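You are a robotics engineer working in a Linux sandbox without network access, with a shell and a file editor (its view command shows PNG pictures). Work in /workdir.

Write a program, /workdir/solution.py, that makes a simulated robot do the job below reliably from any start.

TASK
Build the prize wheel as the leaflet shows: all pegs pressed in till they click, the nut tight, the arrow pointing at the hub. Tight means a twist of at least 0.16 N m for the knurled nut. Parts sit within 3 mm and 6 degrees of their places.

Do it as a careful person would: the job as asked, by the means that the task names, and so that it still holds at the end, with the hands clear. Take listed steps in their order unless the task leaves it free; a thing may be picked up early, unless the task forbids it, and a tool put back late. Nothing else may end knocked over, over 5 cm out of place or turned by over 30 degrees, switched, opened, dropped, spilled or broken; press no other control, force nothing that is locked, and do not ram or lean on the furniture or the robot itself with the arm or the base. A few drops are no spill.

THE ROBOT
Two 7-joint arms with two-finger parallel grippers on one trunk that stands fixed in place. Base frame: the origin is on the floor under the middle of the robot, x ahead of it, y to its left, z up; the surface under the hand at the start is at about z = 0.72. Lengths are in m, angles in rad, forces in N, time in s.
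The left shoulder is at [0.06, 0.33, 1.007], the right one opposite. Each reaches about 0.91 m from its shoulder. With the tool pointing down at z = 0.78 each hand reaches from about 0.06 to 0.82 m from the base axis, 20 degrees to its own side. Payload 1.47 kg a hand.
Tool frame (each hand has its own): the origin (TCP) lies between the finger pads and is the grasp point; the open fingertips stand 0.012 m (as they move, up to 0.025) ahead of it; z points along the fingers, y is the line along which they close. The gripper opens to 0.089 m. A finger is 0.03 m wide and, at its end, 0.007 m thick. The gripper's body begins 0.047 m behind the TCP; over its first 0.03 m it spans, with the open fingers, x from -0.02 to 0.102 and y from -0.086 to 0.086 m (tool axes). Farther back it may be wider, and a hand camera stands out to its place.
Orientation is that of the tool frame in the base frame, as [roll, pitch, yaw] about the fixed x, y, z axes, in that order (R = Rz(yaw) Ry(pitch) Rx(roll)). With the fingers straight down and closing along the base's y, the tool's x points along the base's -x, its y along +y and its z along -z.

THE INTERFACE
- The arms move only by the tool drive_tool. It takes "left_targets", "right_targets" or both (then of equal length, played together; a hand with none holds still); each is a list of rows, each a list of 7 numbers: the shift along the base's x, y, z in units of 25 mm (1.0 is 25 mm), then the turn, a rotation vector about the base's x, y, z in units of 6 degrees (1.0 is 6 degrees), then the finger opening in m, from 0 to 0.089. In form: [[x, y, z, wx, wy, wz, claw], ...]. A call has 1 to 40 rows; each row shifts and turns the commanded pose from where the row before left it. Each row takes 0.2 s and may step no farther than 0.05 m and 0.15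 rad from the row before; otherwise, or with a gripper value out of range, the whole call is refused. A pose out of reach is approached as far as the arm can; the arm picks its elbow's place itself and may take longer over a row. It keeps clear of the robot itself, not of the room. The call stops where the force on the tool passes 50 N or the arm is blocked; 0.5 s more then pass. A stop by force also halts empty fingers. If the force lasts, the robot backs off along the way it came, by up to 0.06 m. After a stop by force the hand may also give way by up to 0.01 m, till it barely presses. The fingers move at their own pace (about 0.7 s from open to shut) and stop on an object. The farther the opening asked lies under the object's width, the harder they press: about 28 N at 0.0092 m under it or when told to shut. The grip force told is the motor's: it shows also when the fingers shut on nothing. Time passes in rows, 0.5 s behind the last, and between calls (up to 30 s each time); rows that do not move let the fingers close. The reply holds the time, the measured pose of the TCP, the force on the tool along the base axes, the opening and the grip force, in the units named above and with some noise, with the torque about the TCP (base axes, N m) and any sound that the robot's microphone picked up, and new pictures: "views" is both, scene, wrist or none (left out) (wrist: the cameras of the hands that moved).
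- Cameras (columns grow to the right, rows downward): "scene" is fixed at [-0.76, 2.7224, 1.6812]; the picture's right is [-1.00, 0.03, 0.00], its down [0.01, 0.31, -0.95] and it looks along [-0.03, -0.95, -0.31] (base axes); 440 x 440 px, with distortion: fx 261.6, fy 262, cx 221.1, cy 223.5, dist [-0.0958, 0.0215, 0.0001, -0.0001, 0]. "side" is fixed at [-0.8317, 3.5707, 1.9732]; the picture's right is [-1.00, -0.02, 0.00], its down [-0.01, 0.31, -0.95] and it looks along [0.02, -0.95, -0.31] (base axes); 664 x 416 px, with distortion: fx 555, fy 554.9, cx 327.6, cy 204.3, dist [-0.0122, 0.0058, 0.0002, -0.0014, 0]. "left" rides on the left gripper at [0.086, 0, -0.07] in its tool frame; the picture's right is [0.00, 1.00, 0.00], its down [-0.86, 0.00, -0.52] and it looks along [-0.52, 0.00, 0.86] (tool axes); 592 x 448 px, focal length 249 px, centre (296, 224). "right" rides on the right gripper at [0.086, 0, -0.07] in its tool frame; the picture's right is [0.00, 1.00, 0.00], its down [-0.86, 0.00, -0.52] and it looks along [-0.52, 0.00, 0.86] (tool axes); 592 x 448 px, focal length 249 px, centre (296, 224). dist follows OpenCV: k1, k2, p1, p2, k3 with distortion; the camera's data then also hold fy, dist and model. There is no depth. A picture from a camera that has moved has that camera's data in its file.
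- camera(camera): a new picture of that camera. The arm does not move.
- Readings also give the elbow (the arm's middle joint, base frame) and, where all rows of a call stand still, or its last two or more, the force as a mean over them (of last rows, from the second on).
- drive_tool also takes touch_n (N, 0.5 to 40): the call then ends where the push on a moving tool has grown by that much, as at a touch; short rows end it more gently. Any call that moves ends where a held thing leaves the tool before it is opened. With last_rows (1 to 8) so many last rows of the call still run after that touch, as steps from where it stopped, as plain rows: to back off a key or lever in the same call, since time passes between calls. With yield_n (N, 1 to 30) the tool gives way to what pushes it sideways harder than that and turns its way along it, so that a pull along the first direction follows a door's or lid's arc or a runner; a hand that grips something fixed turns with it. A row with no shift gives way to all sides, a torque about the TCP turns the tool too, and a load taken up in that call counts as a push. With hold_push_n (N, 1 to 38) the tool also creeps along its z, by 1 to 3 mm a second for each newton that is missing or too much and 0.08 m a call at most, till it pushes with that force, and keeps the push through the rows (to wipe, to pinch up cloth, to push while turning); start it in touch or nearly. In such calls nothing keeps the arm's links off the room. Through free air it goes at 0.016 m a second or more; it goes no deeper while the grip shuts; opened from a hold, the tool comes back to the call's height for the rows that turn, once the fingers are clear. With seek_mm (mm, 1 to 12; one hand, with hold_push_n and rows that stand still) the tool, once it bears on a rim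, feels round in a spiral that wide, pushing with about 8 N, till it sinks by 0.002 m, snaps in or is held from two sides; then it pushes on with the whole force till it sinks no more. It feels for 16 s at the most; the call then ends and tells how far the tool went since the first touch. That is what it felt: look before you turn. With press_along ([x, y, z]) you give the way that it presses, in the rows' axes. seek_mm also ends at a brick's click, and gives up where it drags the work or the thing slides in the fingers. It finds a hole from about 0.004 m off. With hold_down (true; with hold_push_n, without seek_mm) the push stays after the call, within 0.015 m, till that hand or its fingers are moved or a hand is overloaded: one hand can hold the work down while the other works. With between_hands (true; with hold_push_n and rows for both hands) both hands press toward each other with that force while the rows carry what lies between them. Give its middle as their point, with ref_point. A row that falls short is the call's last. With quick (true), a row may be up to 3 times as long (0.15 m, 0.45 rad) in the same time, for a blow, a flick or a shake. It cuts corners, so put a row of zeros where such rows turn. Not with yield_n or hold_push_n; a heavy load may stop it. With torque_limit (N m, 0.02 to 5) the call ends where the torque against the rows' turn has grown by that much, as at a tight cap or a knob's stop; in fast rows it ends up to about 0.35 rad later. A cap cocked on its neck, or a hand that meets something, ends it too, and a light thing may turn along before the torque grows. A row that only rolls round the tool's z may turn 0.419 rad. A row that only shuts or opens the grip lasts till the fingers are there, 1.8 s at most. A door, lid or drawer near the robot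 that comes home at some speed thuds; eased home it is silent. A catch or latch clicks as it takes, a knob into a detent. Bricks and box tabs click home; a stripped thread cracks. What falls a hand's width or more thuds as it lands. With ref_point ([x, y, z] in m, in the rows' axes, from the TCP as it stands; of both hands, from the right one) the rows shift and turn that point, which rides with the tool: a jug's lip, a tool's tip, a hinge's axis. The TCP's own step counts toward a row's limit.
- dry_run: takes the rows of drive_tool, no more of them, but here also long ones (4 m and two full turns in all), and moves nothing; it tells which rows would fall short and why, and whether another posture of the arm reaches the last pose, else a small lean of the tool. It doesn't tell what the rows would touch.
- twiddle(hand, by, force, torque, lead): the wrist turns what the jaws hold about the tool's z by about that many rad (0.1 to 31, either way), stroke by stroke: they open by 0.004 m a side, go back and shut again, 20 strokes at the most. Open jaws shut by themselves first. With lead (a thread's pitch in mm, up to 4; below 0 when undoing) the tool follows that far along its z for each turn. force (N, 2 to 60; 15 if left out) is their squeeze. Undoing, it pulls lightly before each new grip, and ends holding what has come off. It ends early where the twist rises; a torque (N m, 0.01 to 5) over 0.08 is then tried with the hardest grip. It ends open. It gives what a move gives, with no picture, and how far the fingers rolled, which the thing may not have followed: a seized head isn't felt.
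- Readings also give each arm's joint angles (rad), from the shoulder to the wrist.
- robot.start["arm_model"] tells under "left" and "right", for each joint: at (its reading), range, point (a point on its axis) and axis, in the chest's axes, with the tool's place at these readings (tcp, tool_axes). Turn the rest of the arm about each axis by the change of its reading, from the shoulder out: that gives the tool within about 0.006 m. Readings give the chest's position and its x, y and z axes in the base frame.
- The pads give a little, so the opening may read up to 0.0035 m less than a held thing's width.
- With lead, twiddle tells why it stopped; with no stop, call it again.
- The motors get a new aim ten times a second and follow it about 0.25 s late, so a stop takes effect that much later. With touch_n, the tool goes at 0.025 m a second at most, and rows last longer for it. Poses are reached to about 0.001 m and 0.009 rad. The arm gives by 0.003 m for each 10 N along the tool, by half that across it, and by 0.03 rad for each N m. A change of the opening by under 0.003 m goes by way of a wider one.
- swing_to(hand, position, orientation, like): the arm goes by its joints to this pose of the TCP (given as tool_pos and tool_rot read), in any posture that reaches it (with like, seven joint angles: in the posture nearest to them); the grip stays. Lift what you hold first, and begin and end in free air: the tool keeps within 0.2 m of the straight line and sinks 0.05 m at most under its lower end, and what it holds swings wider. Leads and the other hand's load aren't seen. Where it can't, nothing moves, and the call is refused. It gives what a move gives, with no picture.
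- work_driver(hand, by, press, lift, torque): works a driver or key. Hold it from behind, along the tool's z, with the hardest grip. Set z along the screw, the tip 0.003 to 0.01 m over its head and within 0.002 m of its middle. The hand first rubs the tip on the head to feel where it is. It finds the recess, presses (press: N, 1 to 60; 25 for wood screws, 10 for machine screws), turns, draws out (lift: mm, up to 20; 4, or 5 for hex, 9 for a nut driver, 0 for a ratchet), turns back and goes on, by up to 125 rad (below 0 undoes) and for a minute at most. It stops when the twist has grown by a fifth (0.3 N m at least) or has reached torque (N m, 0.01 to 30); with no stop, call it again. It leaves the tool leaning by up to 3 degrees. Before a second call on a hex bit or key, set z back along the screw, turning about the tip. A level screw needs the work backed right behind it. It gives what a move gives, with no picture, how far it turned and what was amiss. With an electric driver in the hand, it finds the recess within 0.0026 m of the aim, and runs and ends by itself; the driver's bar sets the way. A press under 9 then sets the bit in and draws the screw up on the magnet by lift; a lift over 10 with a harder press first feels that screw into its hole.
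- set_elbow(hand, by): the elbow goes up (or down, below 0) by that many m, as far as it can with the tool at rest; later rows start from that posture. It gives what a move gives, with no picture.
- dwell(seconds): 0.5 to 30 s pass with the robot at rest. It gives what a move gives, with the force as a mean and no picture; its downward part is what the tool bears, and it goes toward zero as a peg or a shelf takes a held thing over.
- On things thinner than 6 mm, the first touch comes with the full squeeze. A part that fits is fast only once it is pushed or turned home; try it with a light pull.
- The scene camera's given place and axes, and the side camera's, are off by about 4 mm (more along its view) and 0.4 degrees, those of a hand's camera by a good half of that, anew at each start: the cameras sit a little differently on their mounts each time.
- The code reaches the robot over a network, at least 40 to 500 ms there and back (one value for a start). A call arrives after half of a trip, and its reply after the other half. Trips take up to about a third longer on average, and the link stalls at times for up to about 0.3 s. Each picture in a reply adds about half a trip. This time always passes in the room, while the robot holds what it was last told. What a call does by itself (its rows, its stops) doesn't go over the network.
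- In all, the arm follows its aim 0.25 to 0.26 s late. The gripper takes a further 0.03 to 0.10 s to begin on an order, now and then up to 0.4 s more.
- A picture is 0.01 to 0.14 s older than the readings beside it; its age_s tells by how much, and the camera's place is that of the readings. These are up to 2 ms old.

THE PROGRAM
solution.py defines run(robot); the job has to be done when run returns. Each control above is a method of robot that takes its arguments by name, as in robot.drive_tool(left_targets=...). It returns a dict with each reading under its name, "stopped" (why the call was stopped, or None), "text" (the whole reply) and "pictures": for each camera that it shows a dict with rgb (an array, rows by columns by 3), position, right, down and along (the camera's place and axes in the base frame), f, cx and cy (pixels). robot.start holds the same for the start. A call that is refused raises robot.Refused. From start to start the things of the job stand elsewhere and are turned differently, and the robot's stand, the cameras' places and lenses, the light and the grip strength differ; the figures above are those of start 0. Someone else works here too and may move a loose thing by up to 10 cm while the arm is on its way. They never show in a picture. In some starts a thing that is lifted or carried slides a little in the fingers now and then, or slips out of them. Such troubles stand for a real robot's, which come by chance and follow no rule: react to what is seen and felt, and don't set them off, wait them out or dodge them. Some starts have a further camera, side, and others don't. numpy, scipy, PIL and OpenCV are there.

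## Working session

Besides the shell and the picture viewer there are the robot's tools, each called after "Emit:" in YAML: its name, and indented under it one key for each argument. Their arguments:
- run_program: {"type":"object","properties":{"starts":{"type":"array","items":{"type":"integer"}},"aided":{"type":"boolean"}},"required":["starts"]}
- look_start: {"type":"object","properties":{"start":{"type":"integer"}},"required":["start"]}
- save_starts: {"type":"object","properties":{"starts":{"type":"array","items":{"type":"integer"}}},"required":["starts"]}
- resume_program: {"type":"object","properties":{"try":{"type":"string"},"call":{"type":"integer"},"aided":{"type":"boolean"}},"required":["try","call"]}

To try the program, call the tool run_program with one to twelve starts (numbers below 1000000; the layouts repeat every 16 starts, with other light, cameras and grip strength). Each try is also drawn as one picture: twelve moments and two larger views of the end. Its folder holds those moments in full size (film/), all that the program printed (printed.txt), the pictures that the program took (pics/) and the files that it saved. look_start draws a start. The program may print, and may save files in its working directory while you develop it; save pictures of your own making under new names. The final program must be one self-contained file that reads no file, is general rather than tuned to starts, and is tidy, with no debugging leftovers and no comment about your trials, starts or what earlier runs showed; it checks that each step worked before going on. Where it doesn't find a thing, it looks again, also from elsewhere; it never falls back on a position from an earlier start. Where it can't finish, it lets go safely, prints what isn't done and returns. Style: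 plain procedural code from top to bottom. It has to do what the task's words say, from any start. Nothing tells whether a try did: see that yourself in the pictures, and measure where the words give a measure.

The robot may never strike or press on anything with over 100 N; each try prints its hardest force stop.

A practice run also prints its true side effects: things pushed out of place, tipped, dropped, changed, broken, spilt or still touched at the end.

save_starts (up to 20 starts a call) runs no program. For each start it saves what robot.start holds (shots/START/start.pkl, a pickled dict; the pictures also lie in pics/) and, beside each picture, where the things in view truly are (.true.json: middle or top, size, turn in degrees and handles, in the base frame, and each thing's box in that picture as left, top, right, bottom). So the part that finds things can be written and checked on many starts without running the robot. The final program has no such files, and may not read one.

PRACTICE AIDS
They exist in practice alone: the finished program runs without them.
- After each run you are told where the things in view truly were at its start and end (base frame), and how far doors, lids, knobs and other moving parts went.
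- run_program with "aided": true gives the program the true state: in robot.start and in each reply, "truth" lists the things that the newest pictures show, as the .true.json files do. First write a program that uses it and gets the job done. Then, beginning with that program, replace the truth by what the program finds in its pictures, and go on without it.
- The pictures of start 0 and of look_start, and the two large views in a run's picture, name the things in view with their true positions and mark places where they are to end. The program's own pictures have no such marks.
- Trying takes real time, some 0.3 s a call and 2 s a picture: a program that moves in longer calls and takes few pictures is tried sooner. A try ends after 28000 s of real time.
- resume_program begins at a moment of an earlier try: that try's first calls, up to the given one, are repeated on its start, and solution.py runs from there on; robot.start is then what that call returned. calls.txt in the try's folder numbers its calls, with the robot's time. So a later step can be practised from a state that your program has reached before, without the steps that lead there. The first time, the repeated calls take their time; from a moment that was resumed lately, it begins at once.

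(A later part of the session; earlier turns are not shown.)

```bash
cd /workdir; cat > dev/mont.py <<'E'
import sys,cv2,numpy as np
def mont(files,cols,scale=1.0):
    ims=[cv2.imread(f) if isinstance(f,str) else f for f in files]
    ims=[cv2.resize(i,None,fx=scale,fy=scale,interpolation=cv2.INTER_AREA if scale<1 else cv2.INTER_CUBIC) for i in ims]
    h=max(i.shape[0] for i in ims);w=max(i.shape[1] for i in ims)
    rows=(len(ims)+cols-1)//cols
    M=np.zeros((rows*h,cols*w,3),np.uint8)
    for k,i in enumerate(ims):
        M[k//cols*h:k//cols*h+i.shape[0],k%cols*w:k%cols*w+i.shape[1]]=i
    return M
if __name__=='__main__':
    cv2.imwrite(sys.argv[1],mont(sys.argv[4:],int(sys.argv[2]),float(sys.argv[3])))
E
python3 dev/mont.py dev/m1.png 3 1 shots/{0,1,2}/pics/000_right.png shots/{0,1,2}/pics/000_left.png
```

```text
(no output)
```

View /workdir/dev/m1.png

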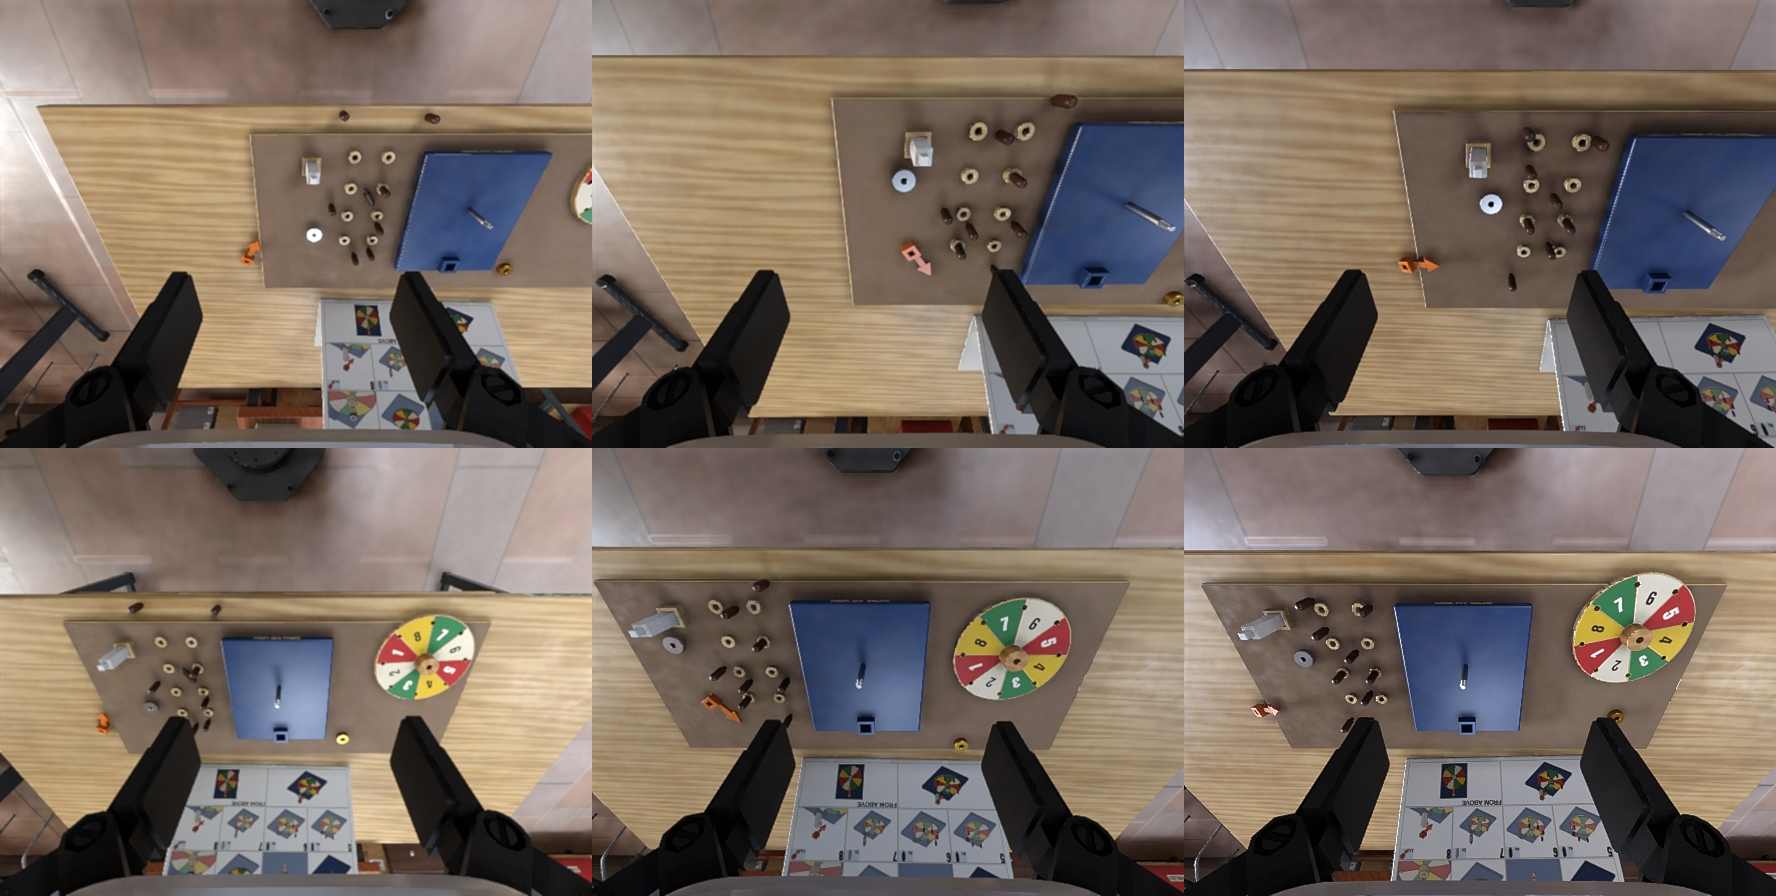

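```bash
cd /workdir; cat > dev/lib0.py <<'E'
import numpy as np, cv2, pickle
from scipy.spatial.transform import Rotation as Rot
S={}
DOWN=np.array([[-1.,0,0],[0,1,0],[0,0,-1]])
def Rz(a): return Rot.from_euler('z',a,degrees=True).as_matrix()
def Ry(a): return Rot.from_euler('y',a,degrees=True).as_matrix()
def Rx(a): return Rot.from_euler('x',a,degrees=True).as_matrix()
def init(robot):
    S['r']=robot; S['last']=robot.start; S['pics']=[]
    S['gap']={h:min(0.089,robot.start[h+'_finger_gap']) for h in('left','right')}
def pose(h):
    r=S['last']
    return np.array(r[h+'_tool_pos']),Rot.from_euler('xyz',r[h+'_tool_rot']).as_matrix()
def rows_to(h,p,R,gap,step=0.04,rstep=0.14):
    p0,R0=pose(h)
    if p is None:p=p0
    if R is None:R=R0
    d=np.array(p)-p0; w=Rot.from_matrix(R@R0.T).as_rotvec()
    n=int(max(1,np.ceil(np.linalg.norm(d)/step),np.ceil(np.linalg.norm(w)/rstep)))
    return [[*(d/n/0.025),*(w/n/np.radians(6)),gap]]*n
def go(h,p=None,R=None,gap=None,step=0.04,views='none',extra=0,**k):
    if gap is not None:S['gap'][h]=gap
    rows=rows_to(h,p,R,S['gap'][h],step)+[[0,0,0,0,0,0,S['gap'][h]]]*extra
    rows=[[float(x) for x in r] for r in rows]
    r=S['r'].drive_tool(**{h+'_targets':rows},views=views,**k)
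    S['last']=r
    return r
def show(h,tag=''):
    r=S['last']
    print(tag,'t',r['time_s'],r[h+'_tool_pos'],r[h+'_tool_rot'],'F',r[h+'_wrist_force'],'T',r[h+'_wrist_torque'],'gap',r[h+'_finger_gap'],r[h+'_finger_force'],'stop',r['stopped'])
def snap(h,name):
    r=S['r'].camera(camera=h)
    P=dict(r['pictures'][h]); P['name']=name; P['tool']=pose(h); P['truth']=r.get('truth')
    S['pics'].append(P)
    cv2.imwrite(name+'.png',P['rgb'][:,:,::-1])
    pickle.dump(S['pics'],open('pics.pkl','wb'))
    return P
def campose(c,target,yaw=None):
    """tool pose that puts the hand camera at c looking at target"""
    c=np.array(c,float);a=np.array(target,float)-c;a/=np.linalg.norm(a)
    if yaw is None: yaw=np.degrees(np.arctan2(a[1],a[0]))
    right=Rz(yaw)@np.array([0,1.,0]); right-=a*(right@a); right/=np.linalg.norm(right)
    down=np.cross(a,right)
    C=np.c_[right,down,a]
    Ct=np.c_[[0,1,0],[-0.8565,0,-0.5161],[-0.5161,0,0.8565]]
    R=C@Ct.T
    R=Rot.from_matrix(R).as_matrix()
    return c-R@np.array([0.086,0,-0.07]),R
E
cat dev/lib0.py > solution.py; cat >> solution.py <<'E'
def run(robot):
    init(robot)
    print(robot.start.get('truth'))
    for i,(c,t) in enumerate([((0.60,0.09,1.05),(0.88,0.09,0.82)),((0.68,0.14,0.98),(0.88,0.14,0.86)),((0.68,0.04,0.98),(0.88,0.04,0.86)),((0.68,0.14,0.92),(0.86,0.14,0.78)),((0.68,0.04,0.92),(0.86,0.04,0.78))]):
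        p,R=campose(c,t,0)
        r=go('left',p,R,gap=0.089); show('left',str(p))
        if i==0: print(r['text'])
        snap('left',f'leaf{i}')
    go('left',[0.55,0.1,1.0],DOWN)
    for i,p in enumerate([(0.58,0.09,0.87),(0.68,0.09,0.85),(0.51,0.36,0.83),(0.717,0.23,0.79)]):
        go('left',[p[0],p[1],0.9],DOWN);go('left',p,DOWN); show('left'); snap('left',f'l{i}')
        go('left',[p[0],p[1],0.9],DOWN)
    go('left',[0.45,0.35,1.0],DOWN)
    for i,p in enumerate([(0.58,-0.12,0.90),(0.56,-0.10,0.81),(0.49,-0.19,0.84),(0.623,-0.181,0.79),(0.672,-0.307,0.78),(0.416,-0.011,0.785)]):
        go('right',[p[0],p[1],0.9],DOWN);go('right',p,DOWN); show('right'); snap('right',f'r{i}')
        go('right',[p[0],p[1],0.9],DOWN)
E
```

```text
(no output)
```

Emit:
run_program:
  starts: [0]
  aided: true

```text
start 0: the program ran to its end; ended at 59 s after 52 calls; force stops 0; side effects: none; picture: runs/002_start0/film.png
truly, at the start (base frame, m): brass bush middle [0.717, 0.23, 0.738], turned -161.0 degrees; numbered wheel middle [0.514, 0.363, 0.748], turned -132.0 degrees; pointer post middle [0.49, -0.19, 0.769], turned -90.0 degrees; arrow pointer middle [0.672, -0.307, 0.736], turned -117.0 degrees; wheel peg middle [0.416, -0.011, 0.738], turned -13.0 degrees; wheel peg middle [0.53, -0.065, 0.75], turned -90.0 degrees; wheel peg middle [0.605, -0.062, 0.75], turned -141.0 degrees; wheel peg middle [0.665, -0.069, 0.75], turned 2.0 degrees; wheel peg middle [0.412, -0.144, 0.738], turned 75.0 degrees; wheel peg middle [0.547, -0.086, 0.739], turned -58.0 degrees; wheel peg middle [0.565, -0.152, 0.75], turned -157.0 degrees; wheel peg middle [0.677, -0.098, 0.75], turned 105.0 degrees; knurled nut middle [0.623, -0.181, 0.739], turned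 -8.0 degrees; prize wheel base middle [0.588, 0.09, 0.771], turned -90.0 degrees; brown job board middle [0.61, 0.09, 0.732], turned -90.0 degrees
truly, at the end (base frame, m): brass bush middle [0.717, 0.23, 0.738], turned -161.0 degrees; numbered wheel middle [0.514, 0.363, 0.748], turned -132.0 degrees; pointer post middle [0.49, -0.19, 0.769], turned -90.0 degrees; arrow pointer middle [0.672, -0.307, 0.736], turned -117.0 degrees; wheel peg middle [0.416, -0.011, 0.738], turned -13.0 degrees; wheel peg middle [0.53, -0.065, 0.75], turned -90.0 degrees; wheel peg middle [0.605, -0.062, 0.75], turned -141.0 degrees; wheel peg middle [0.665, -0.069, 0.75], turned 2.0 degrees; wheel peg middle [0.412, -0.144, 0.738], turned 75.0 degrees; wheel peg middle [0.547, -0.086, 0.739], turned -58.0 degrees; wheel peg middle [0.677, -0.098, 0.75], turned 105.0 degrees; prize wheel base middle [0.588, 0.09, 0.771], turned -90.0 degrees; brown job board middle [0.61, 0.09, 0.732], turned -90.0 degrees
truly, parts that move: brown mailer right front ear turns from 90 (shut) to 0 (open) degrees: -0 at the start, -0 to -0 on the way, -0 at the end
e: [0.01, 0.01, -0.01]
left_finger_gap: 0.0884
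left_finger_force: 0.0
left_joint angles: [0.766, 0.553, -0.527, 1.333, 0.183, 0.997, -2.866]
left_elbow: [0.2152, 0.2137, 1.2302]
right_tool_pos: [0.4427, -0.2161, 1.0734]
right_tool_rot: [-3.141, 0.0, 3.14]
right_wrist_force: [0.3, -0.1, 0.1]
right_wrist_torque: [0.0, 0.02, -0.01]
right_finger_gap: 0.089
right_finger_force: 0.1
right_joint angles: [1.721, -0.723, -1.007, 1.974, -0.593, 1.602, -2.309]
right_elbow: [0.1293, -0.495, 1.2433]
left joints allow a turn about the tool's z of: [0.175, -6.283]
chest position: [0.0001, 0.0, 1.0071]
chest axes: [[1.0, -0.0001, -0.0001], [0.0001, 1.0, 0.0], [0.0001, 0.0, 1.0]]
[0.78878316 0.14       0.95850062] t 4.8 [0.7867, 0.1381, 0.9583] [3.138, 0.49, -3.142] F [-1.1, 0.3, 0.1] T [-0.01, 0.02, -0.01] gap 0.0884 0.0 stop None
[0.78878316 0.04       0.95850062] t 6.2 [0.7903, 0.0429, 0.9601] [3.136, 0.489, -3.14] F [0.5, 1.2, 0.0] T [-0.03, 0.03, -0.02] gap 0.0884 0.1 stop None
[0.78540567 0.14       0.88556681] t 7.7 [0.7859, 0.1383, 0.8855] [-3.131, 0.367, 3.14] F [0.7, -0.3, 0.6] T [0.02, -0.02, 0.02] gap 0.0884 0.1 stop None
[0.78540567 0.04       0.88556681] t 9.2 [0.7849, 0.0398, 0.8845] [3.138, 0.368, 3.14] F [0.3, 0.5, 0.0] T [-0.03, 0.01, -0.01] gap 0.0884 0.1 stop None
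 t 13.7 [0.5783, 0.0899, 0.8679] [-3.138, -0.003, -3.14] F [-0.1, 0.2, 0.0] T [-0.03, 0.01, 0.01] gap 0.0884 0.0 stop None
 t 18.4 [0.6804, 0.0887, 0.8515] [3.142, -0.007, 3.141] F [0.5, -0.5, 0.9] T [0.01, 0.02, 0.0] gap 0.0884 0.0 stop None
 t 24.0 [0.5096, 0.359, 0.8291] [-3.139, -0.002, -3.141] F [0.4, 0.4, -0.8] T [-0.03, -0.04, 0.02] gap 0.0884 0.0 stop None
 t 29.1 [0.7164, 0.2292, 0.7892] [3.14, 0.002, 3.14] F [-0.6, -0.6, -0.6] T [0.0, 0.02, -0.01] gap 0.0884 0.1 stop None
 t 36.5 [0.5803, -0.1198, 0.9009] [-3.141, 0.0, 3.14] F [0.3, -0.1, 0.2] T [-0.03, 0.02, 0.02] gap 0.089 0.0 stop None
 t 39.8 [0.5597, -0.1004, 0.8099] [-3.138, 0.001, 3.14] F [-0.1, 0.1, 0.6] T [0.02, 0.02, -0.02] gap 0.089 0.0 stop None
 t 43.5 [0.4908, -0.1897, 0.8379] [3.14, -0.007, -3.142] F [-0.2, 0.4, 0.2] T [0.01, 0.01, 0.03] gap 0.089 0.0 stop None
 t 47.6 [0.6197, -0.1813, 0.789] [3.141, 0.0, -3.141] F [-0.4, -0.4, -0.2] T [0.01, -0.03, 0.0] gap 0.089 0.2 stop None
 t 51.8 [0.6724, -0.3058, 0.7831] [-3.141, -0.002, -3.14] F [0.1, -0.2, 1.2] T [-0.01, -0.02, 0.03] gap 0.089 0.0 stop None
 t 57.3 [0.4141, -0.0109, 0.786] [3.138, -0.004, 3.138] F [0.7, -0.1, -0.6] T [0.04, 0.02, 0.02] gap 0.089 0.0 stop None
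```

```bash
cd /workdir; ls runs/002_start0 runs/002_start0/*/ | head -80; cat runs/002_start0/calls.txt | head -12 | cut -c1-300; grep -v "^\[{" runs/002_start0/printed.txt | head -30; python3 - <<'E'
import cv2,sys
sys.path.insert(0,'dev')
from mont import mont
import glob
d=glob.glob('runs/002_start0/**/leaf0.png',recursive=True)[0][:-9]
print(d)
ims=[cv2.imread(d+f'leaf{i}.png')[::-1,::-1] for i in range(5)]
cv2.imwrite('dev/m1.png',mont(ims[:1],1,2.5))
cv2.imwrite('dev/m2.png',mont(ims[1:],2,1.6))
E
```

```text
runs/002_start0:
calls.txt
film
film.png
l0.png
l1.png
l2.png
l3.png
leaf0.png
leaf1.png
leaf2.png
leaf3.png
leaf4.png
pics
pics.pkl
printed.txt
r0.png
r1.png
r2.png
r3.png
r4.png
r5.png
solution.py

runs/002_start0/film/:
00_0s.png
01_6s.png
02_12s.png
03_17s.png
04_24s.png
05_29s.png
06_36s.png
07_41s.png
08_48s.png
09_53s.png
10_59s.png
11_59s.png

runs/002_start0/pics/:
000_left.json
000_left.png
000_right.json
000_right.png
000_scene.json
000_scene.png
000_side.json
000_side.png
002_left.json
002_left.png
004_left.json
004_left.png
007_left.json
007_left.png
009_left.json
009_left.png
011_left.json
011_left.png
016_left.json
016_left.png
021_left.json
021_left.png
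026_left.json
026_left.png
031_left.json
031_left.png
037_right.json
037_right.png
041_right.json
041_right.png
046_right.json
046_right.png
051_right.json
051_right.png
055_right.json
055_right.png
060_right.json
060_right.png
1 2.6 s drive_tool
2 2.7 s camera
3 4.8 s drive_tool
4 4.9 s camera
5 6.2 s drive_tool
6 6.3 s camera
7 7.7 s drive_tool
8 7.8 s camera
9 9.2 s drive_tool
10 9.3 s camera
11 11.5 s drive_tool
12 12.7 s drive_tool
[0.70445152 0.09       1.0127726 ] t 2.6 [0.7041, 0.0916, 1.0129] [-3.14, 0.338, 3.141] F [0.7, 0.2, 0.5] T [0.01, 0.01, -0.01] gap 0.0884 0.0 stop None
time_s: 2.6
left_tool_pos: [0.7041, 0.0916, 1.0129]
left_tool_rot: [-3.14, 0.338, 3.141]
left_wrist_force: [0.7, 0.2, 0.5]
left_wrist_torque: [0.01, 0.01, -0.01]
left_finger_gap: 0.0884
left_finger_force: 0.0
left_joint angles: [0.766, 0.553, -0.527, 1.333, 0.183, 0.997, -2.866]
left_elbow: [0.2152, 0.2137, 1.2302]
right_tool_pos: [0.4427, -0.2161, 1.0734]
right_tool_rot: [-3.141, 0.0, 3.14]
right_wrist_force: [0.3, -0.1, 0.1]
right_wrist_torque: [0.0, 0.02, -0.01]
right_finger_gap: 0.089
right_finger_force: 0.1
right_joint angles: [1.721, -0.723, -1.007, 1.974, -0.593, 1.602, -2.309]
right_elbow: [0.1293, -0.495, 1.2433]
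left joints allow a turn about the tool's z of: [0.175, -6.283]
chest position: [0.0001, 0.0, 1.0071]
chest axes: [[1.0, -0.0001, -0.0001], [0.0001, 1.0, 0.0], [0.0001, 0.0, 1.0]]
[0.78878316 0.14       0.95850062] t 4.8 [0.7867, 0.1381, 0.9583] [3.138, 0.49, -3.142] F [-1.1, 0.3, 0.1] T [-0.01, 0.02, -0.01] gap 0.0884 0.0 stop None
[0.78878316 0.04       0.95850062] t 6.2 [0.7903, 0.0429, 0.9601] [3.136, 0.489, -3.14] F [0.5, 1.2, 0.0] T [-0.03, 0.03, -0.02] gap 0.0884 0.1 stop None
[0.78540567 0.14       0.88556681] t 7.7 [0.7859, 0.1383, 0.8855] [-3.131, 0.367, 3.14] F [0.7, -0.3, 0.6] T [0.02, -0.02, 0.02] gap 0.0884 0.1 stop None
[0.78540567 0.04       0.88556681] t 9.2 [0.7849, 0.0398, 0.8845] [3.138, 0.368, 3.14] F [0.3, 0.5, 0.0] T [-0.03, 0.01, -0.01] gap 0.0884 0.1 stop None
 t 13.7 [0.5783, 0.0899, 0.8679] [-3.138, -0.003, -3.14] F [-0.1, 0.2, 0.0] T [-0.03, 0.01, 0.01] gap 0.0884 0.0 stop None
 t 18.4 [0.6804, 0.0887, 0.8515] [3.142, -0.007, 3.141] F [0.5, -0.5, 0.9] T [0.01, 0.02, 0.0] gap 0.0884 0.0 stop None
 t 24.0 [0.5096, 0.359, 0.8291] [-3.139, -0.002, -3.141] F [0.4, 0.4, -0.8] T [-0.03, -0.04, 0.02] gap 0.0884 0.0 stop None
 t 29.1 [0.7164, 0.2292, 0.7892] [3.14, 0.002, 3.14] F [-0.6, -0.6, -0.6] T [0.0, 0.02, -0.01] gap 0.0884 0.1 stop None
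 t 36.5 [0.5803, -0.1198, 0.9009] [-3.141, 0.0, 3.14] F [0.3, -0.1, 0.2] T [-0.03, 0.02, 0.02] gap 0.089 0.0 stop None
runs/002_start0/
```

View /workdir/dev/m1.png

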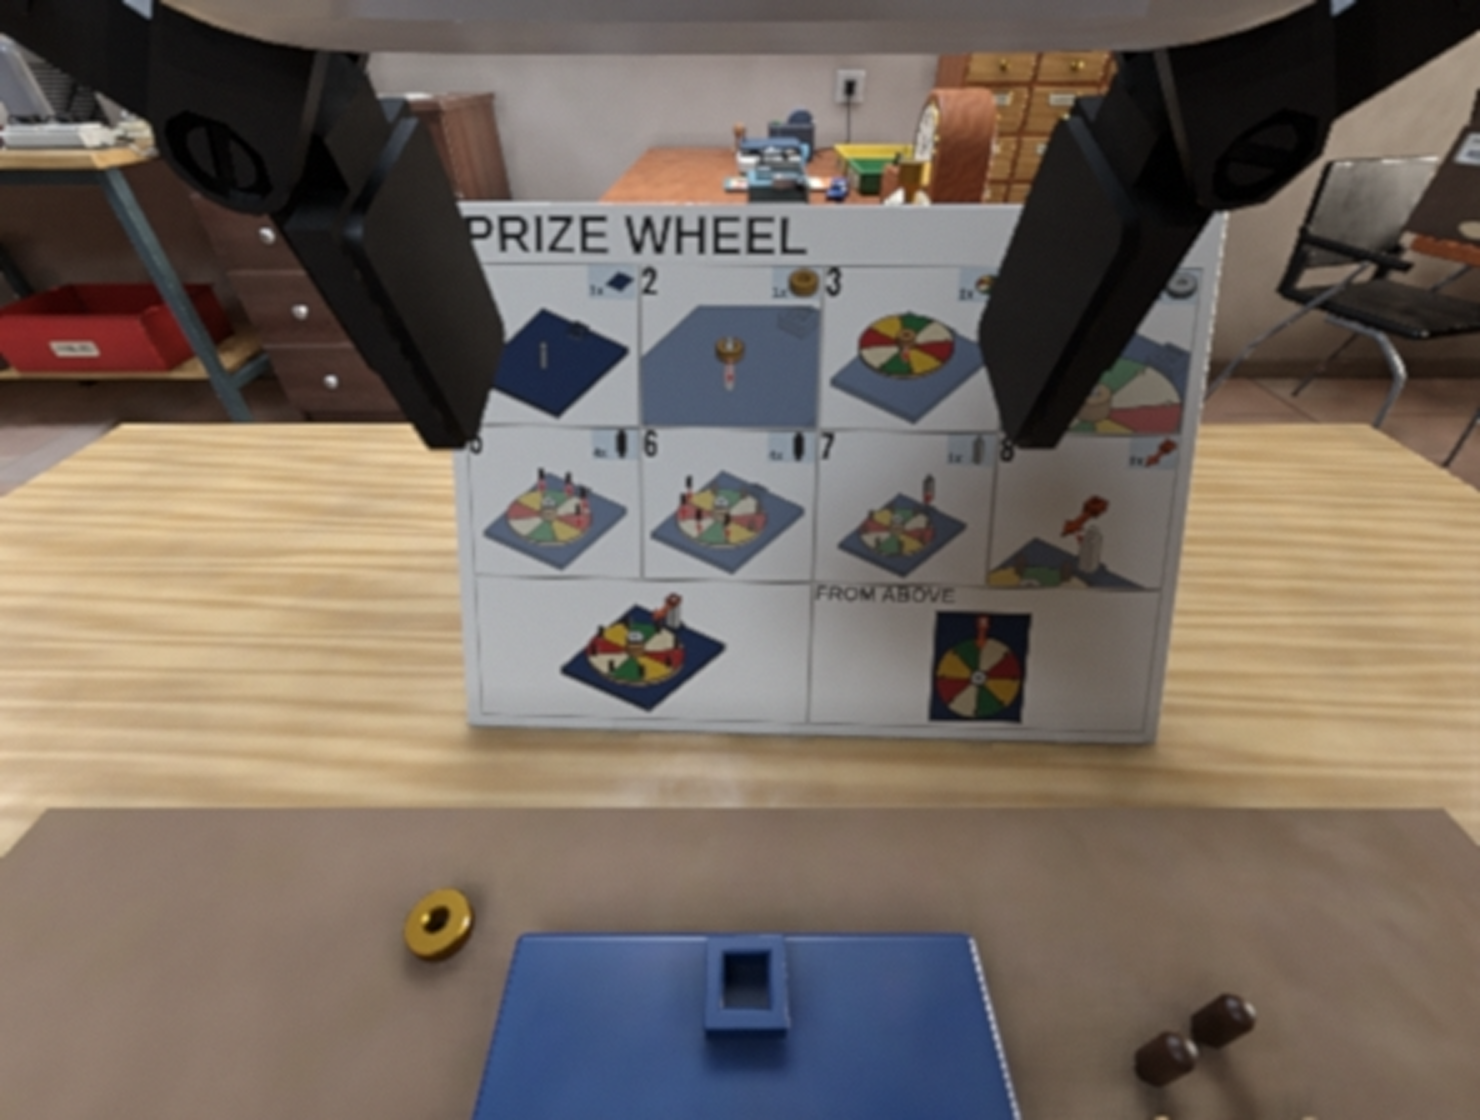

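View /workdir/dev/m2.png

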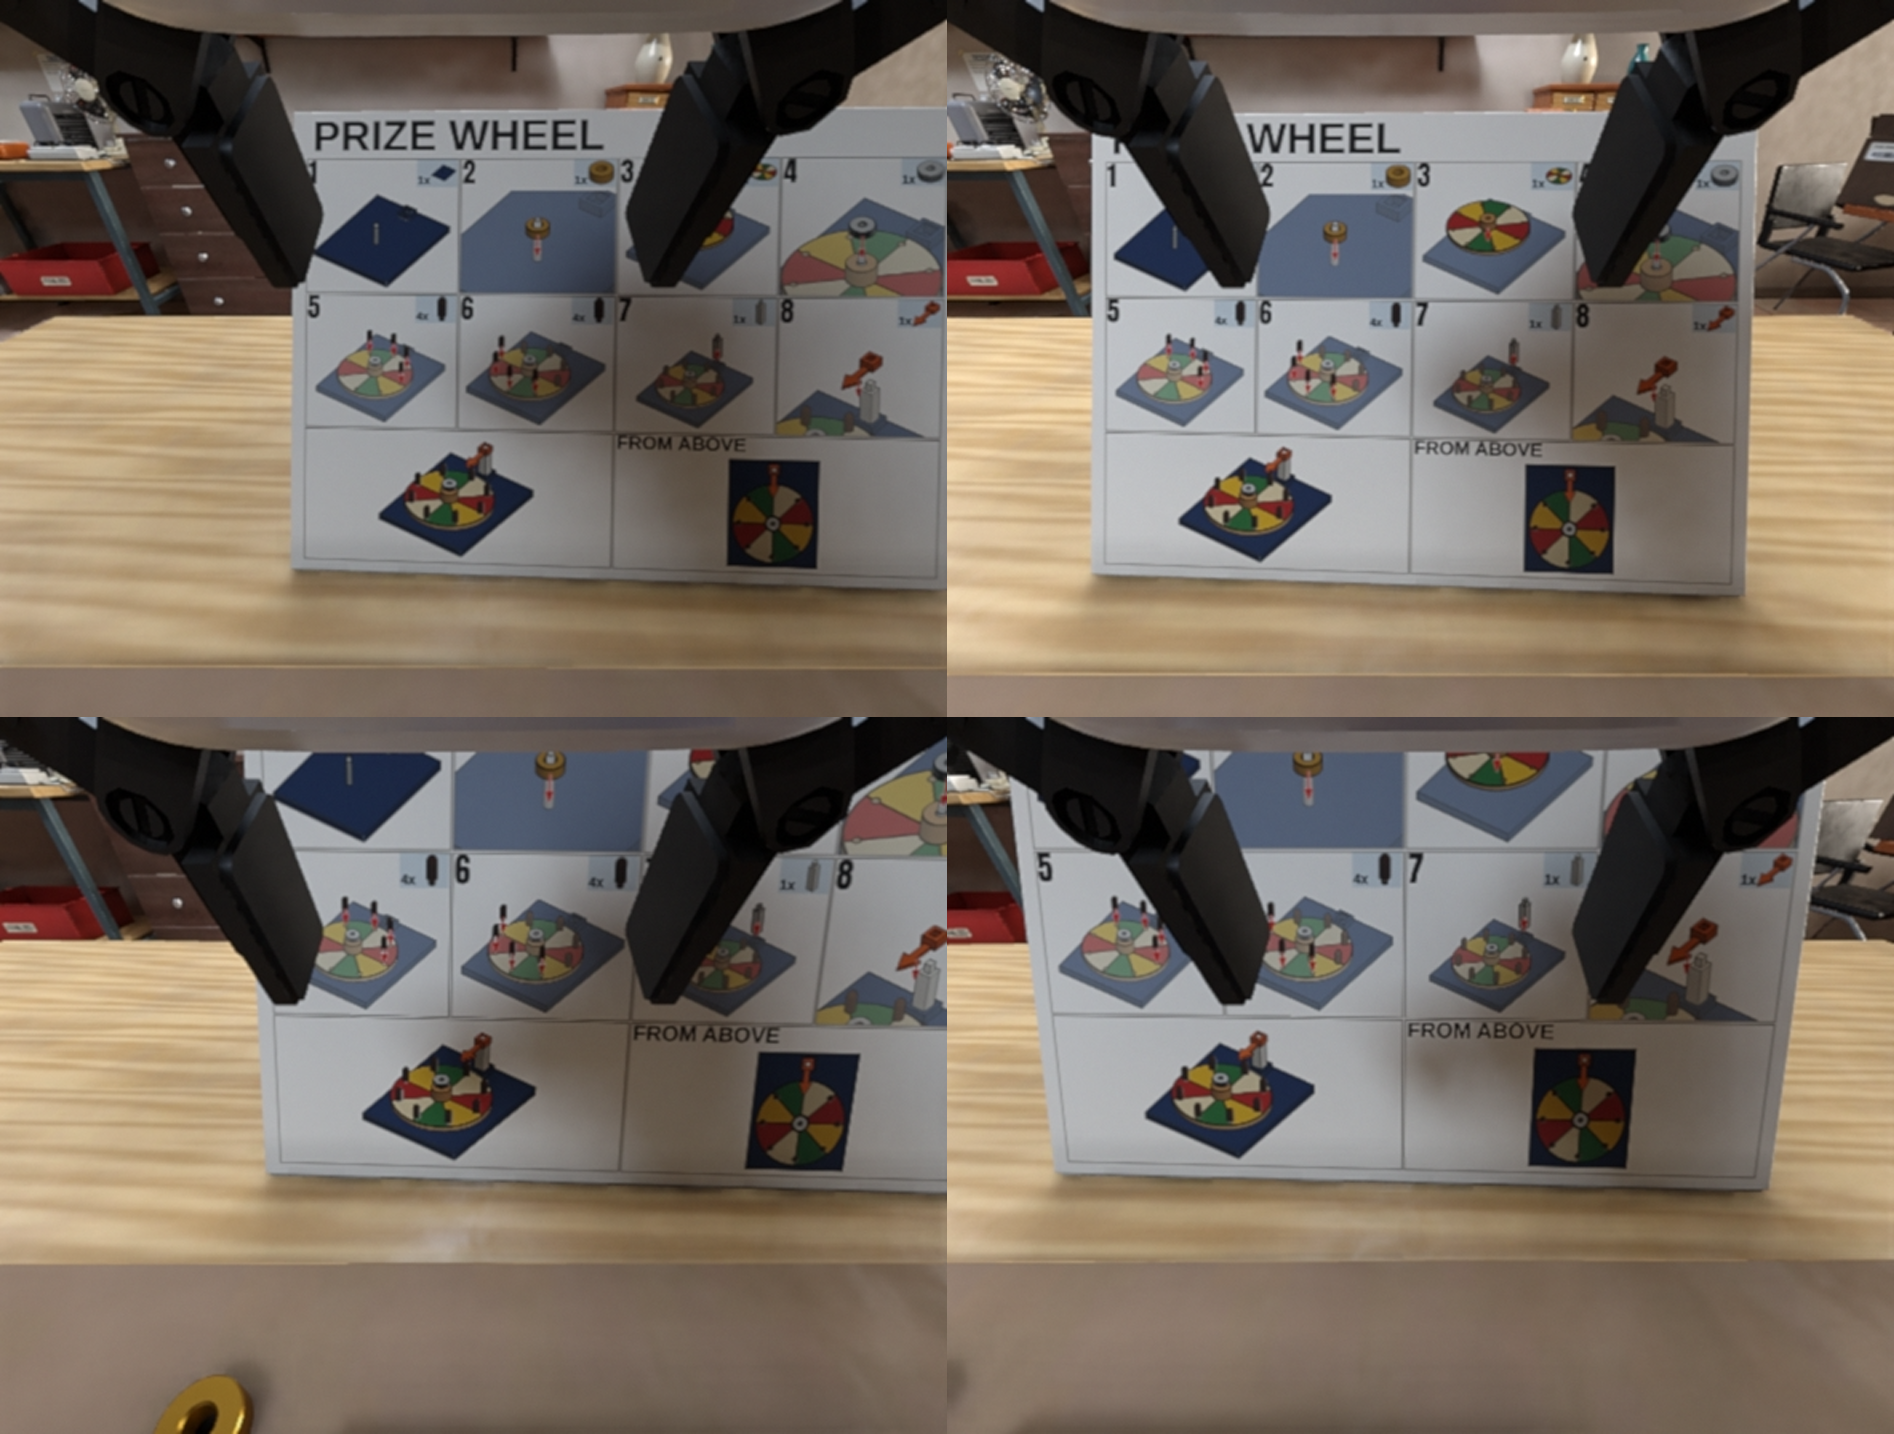

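View /workdir/runs/002_start0/film.png

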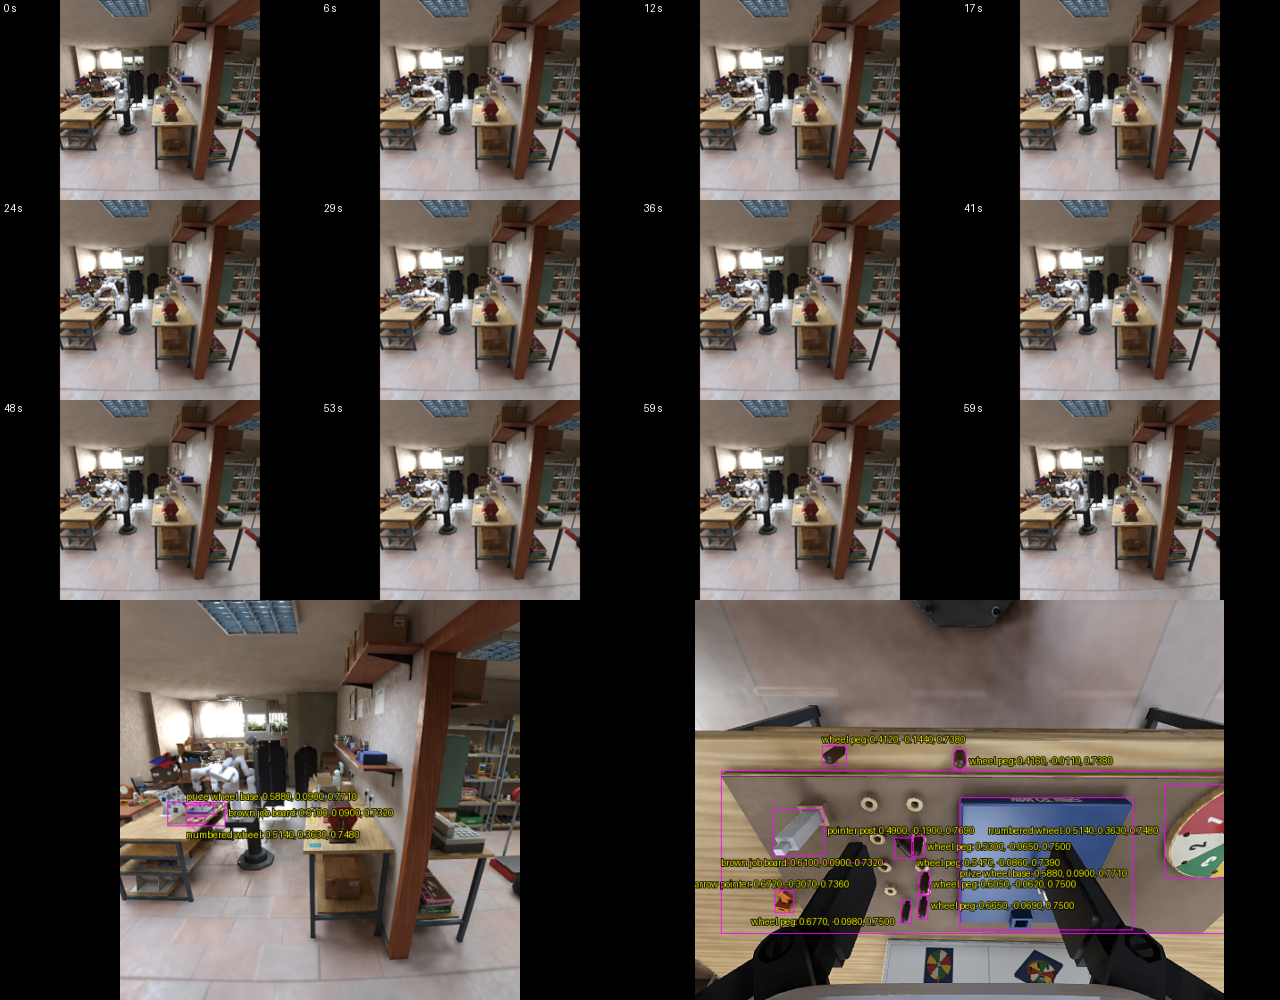

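```bash
cd /workdir; d=runs/002_start0; python3 dev/mont.py dev/m1.png 2 1.6 $d/l{0,1,2,3}.png;  python3 dev/mont.py dev/m2.png 2 1.6 $d/r{0,1,2,3}.png; python3 dev/mont.py dev/m3.png 2 1.6 $d/r{4,5}.png
```

```text
(no output)
```

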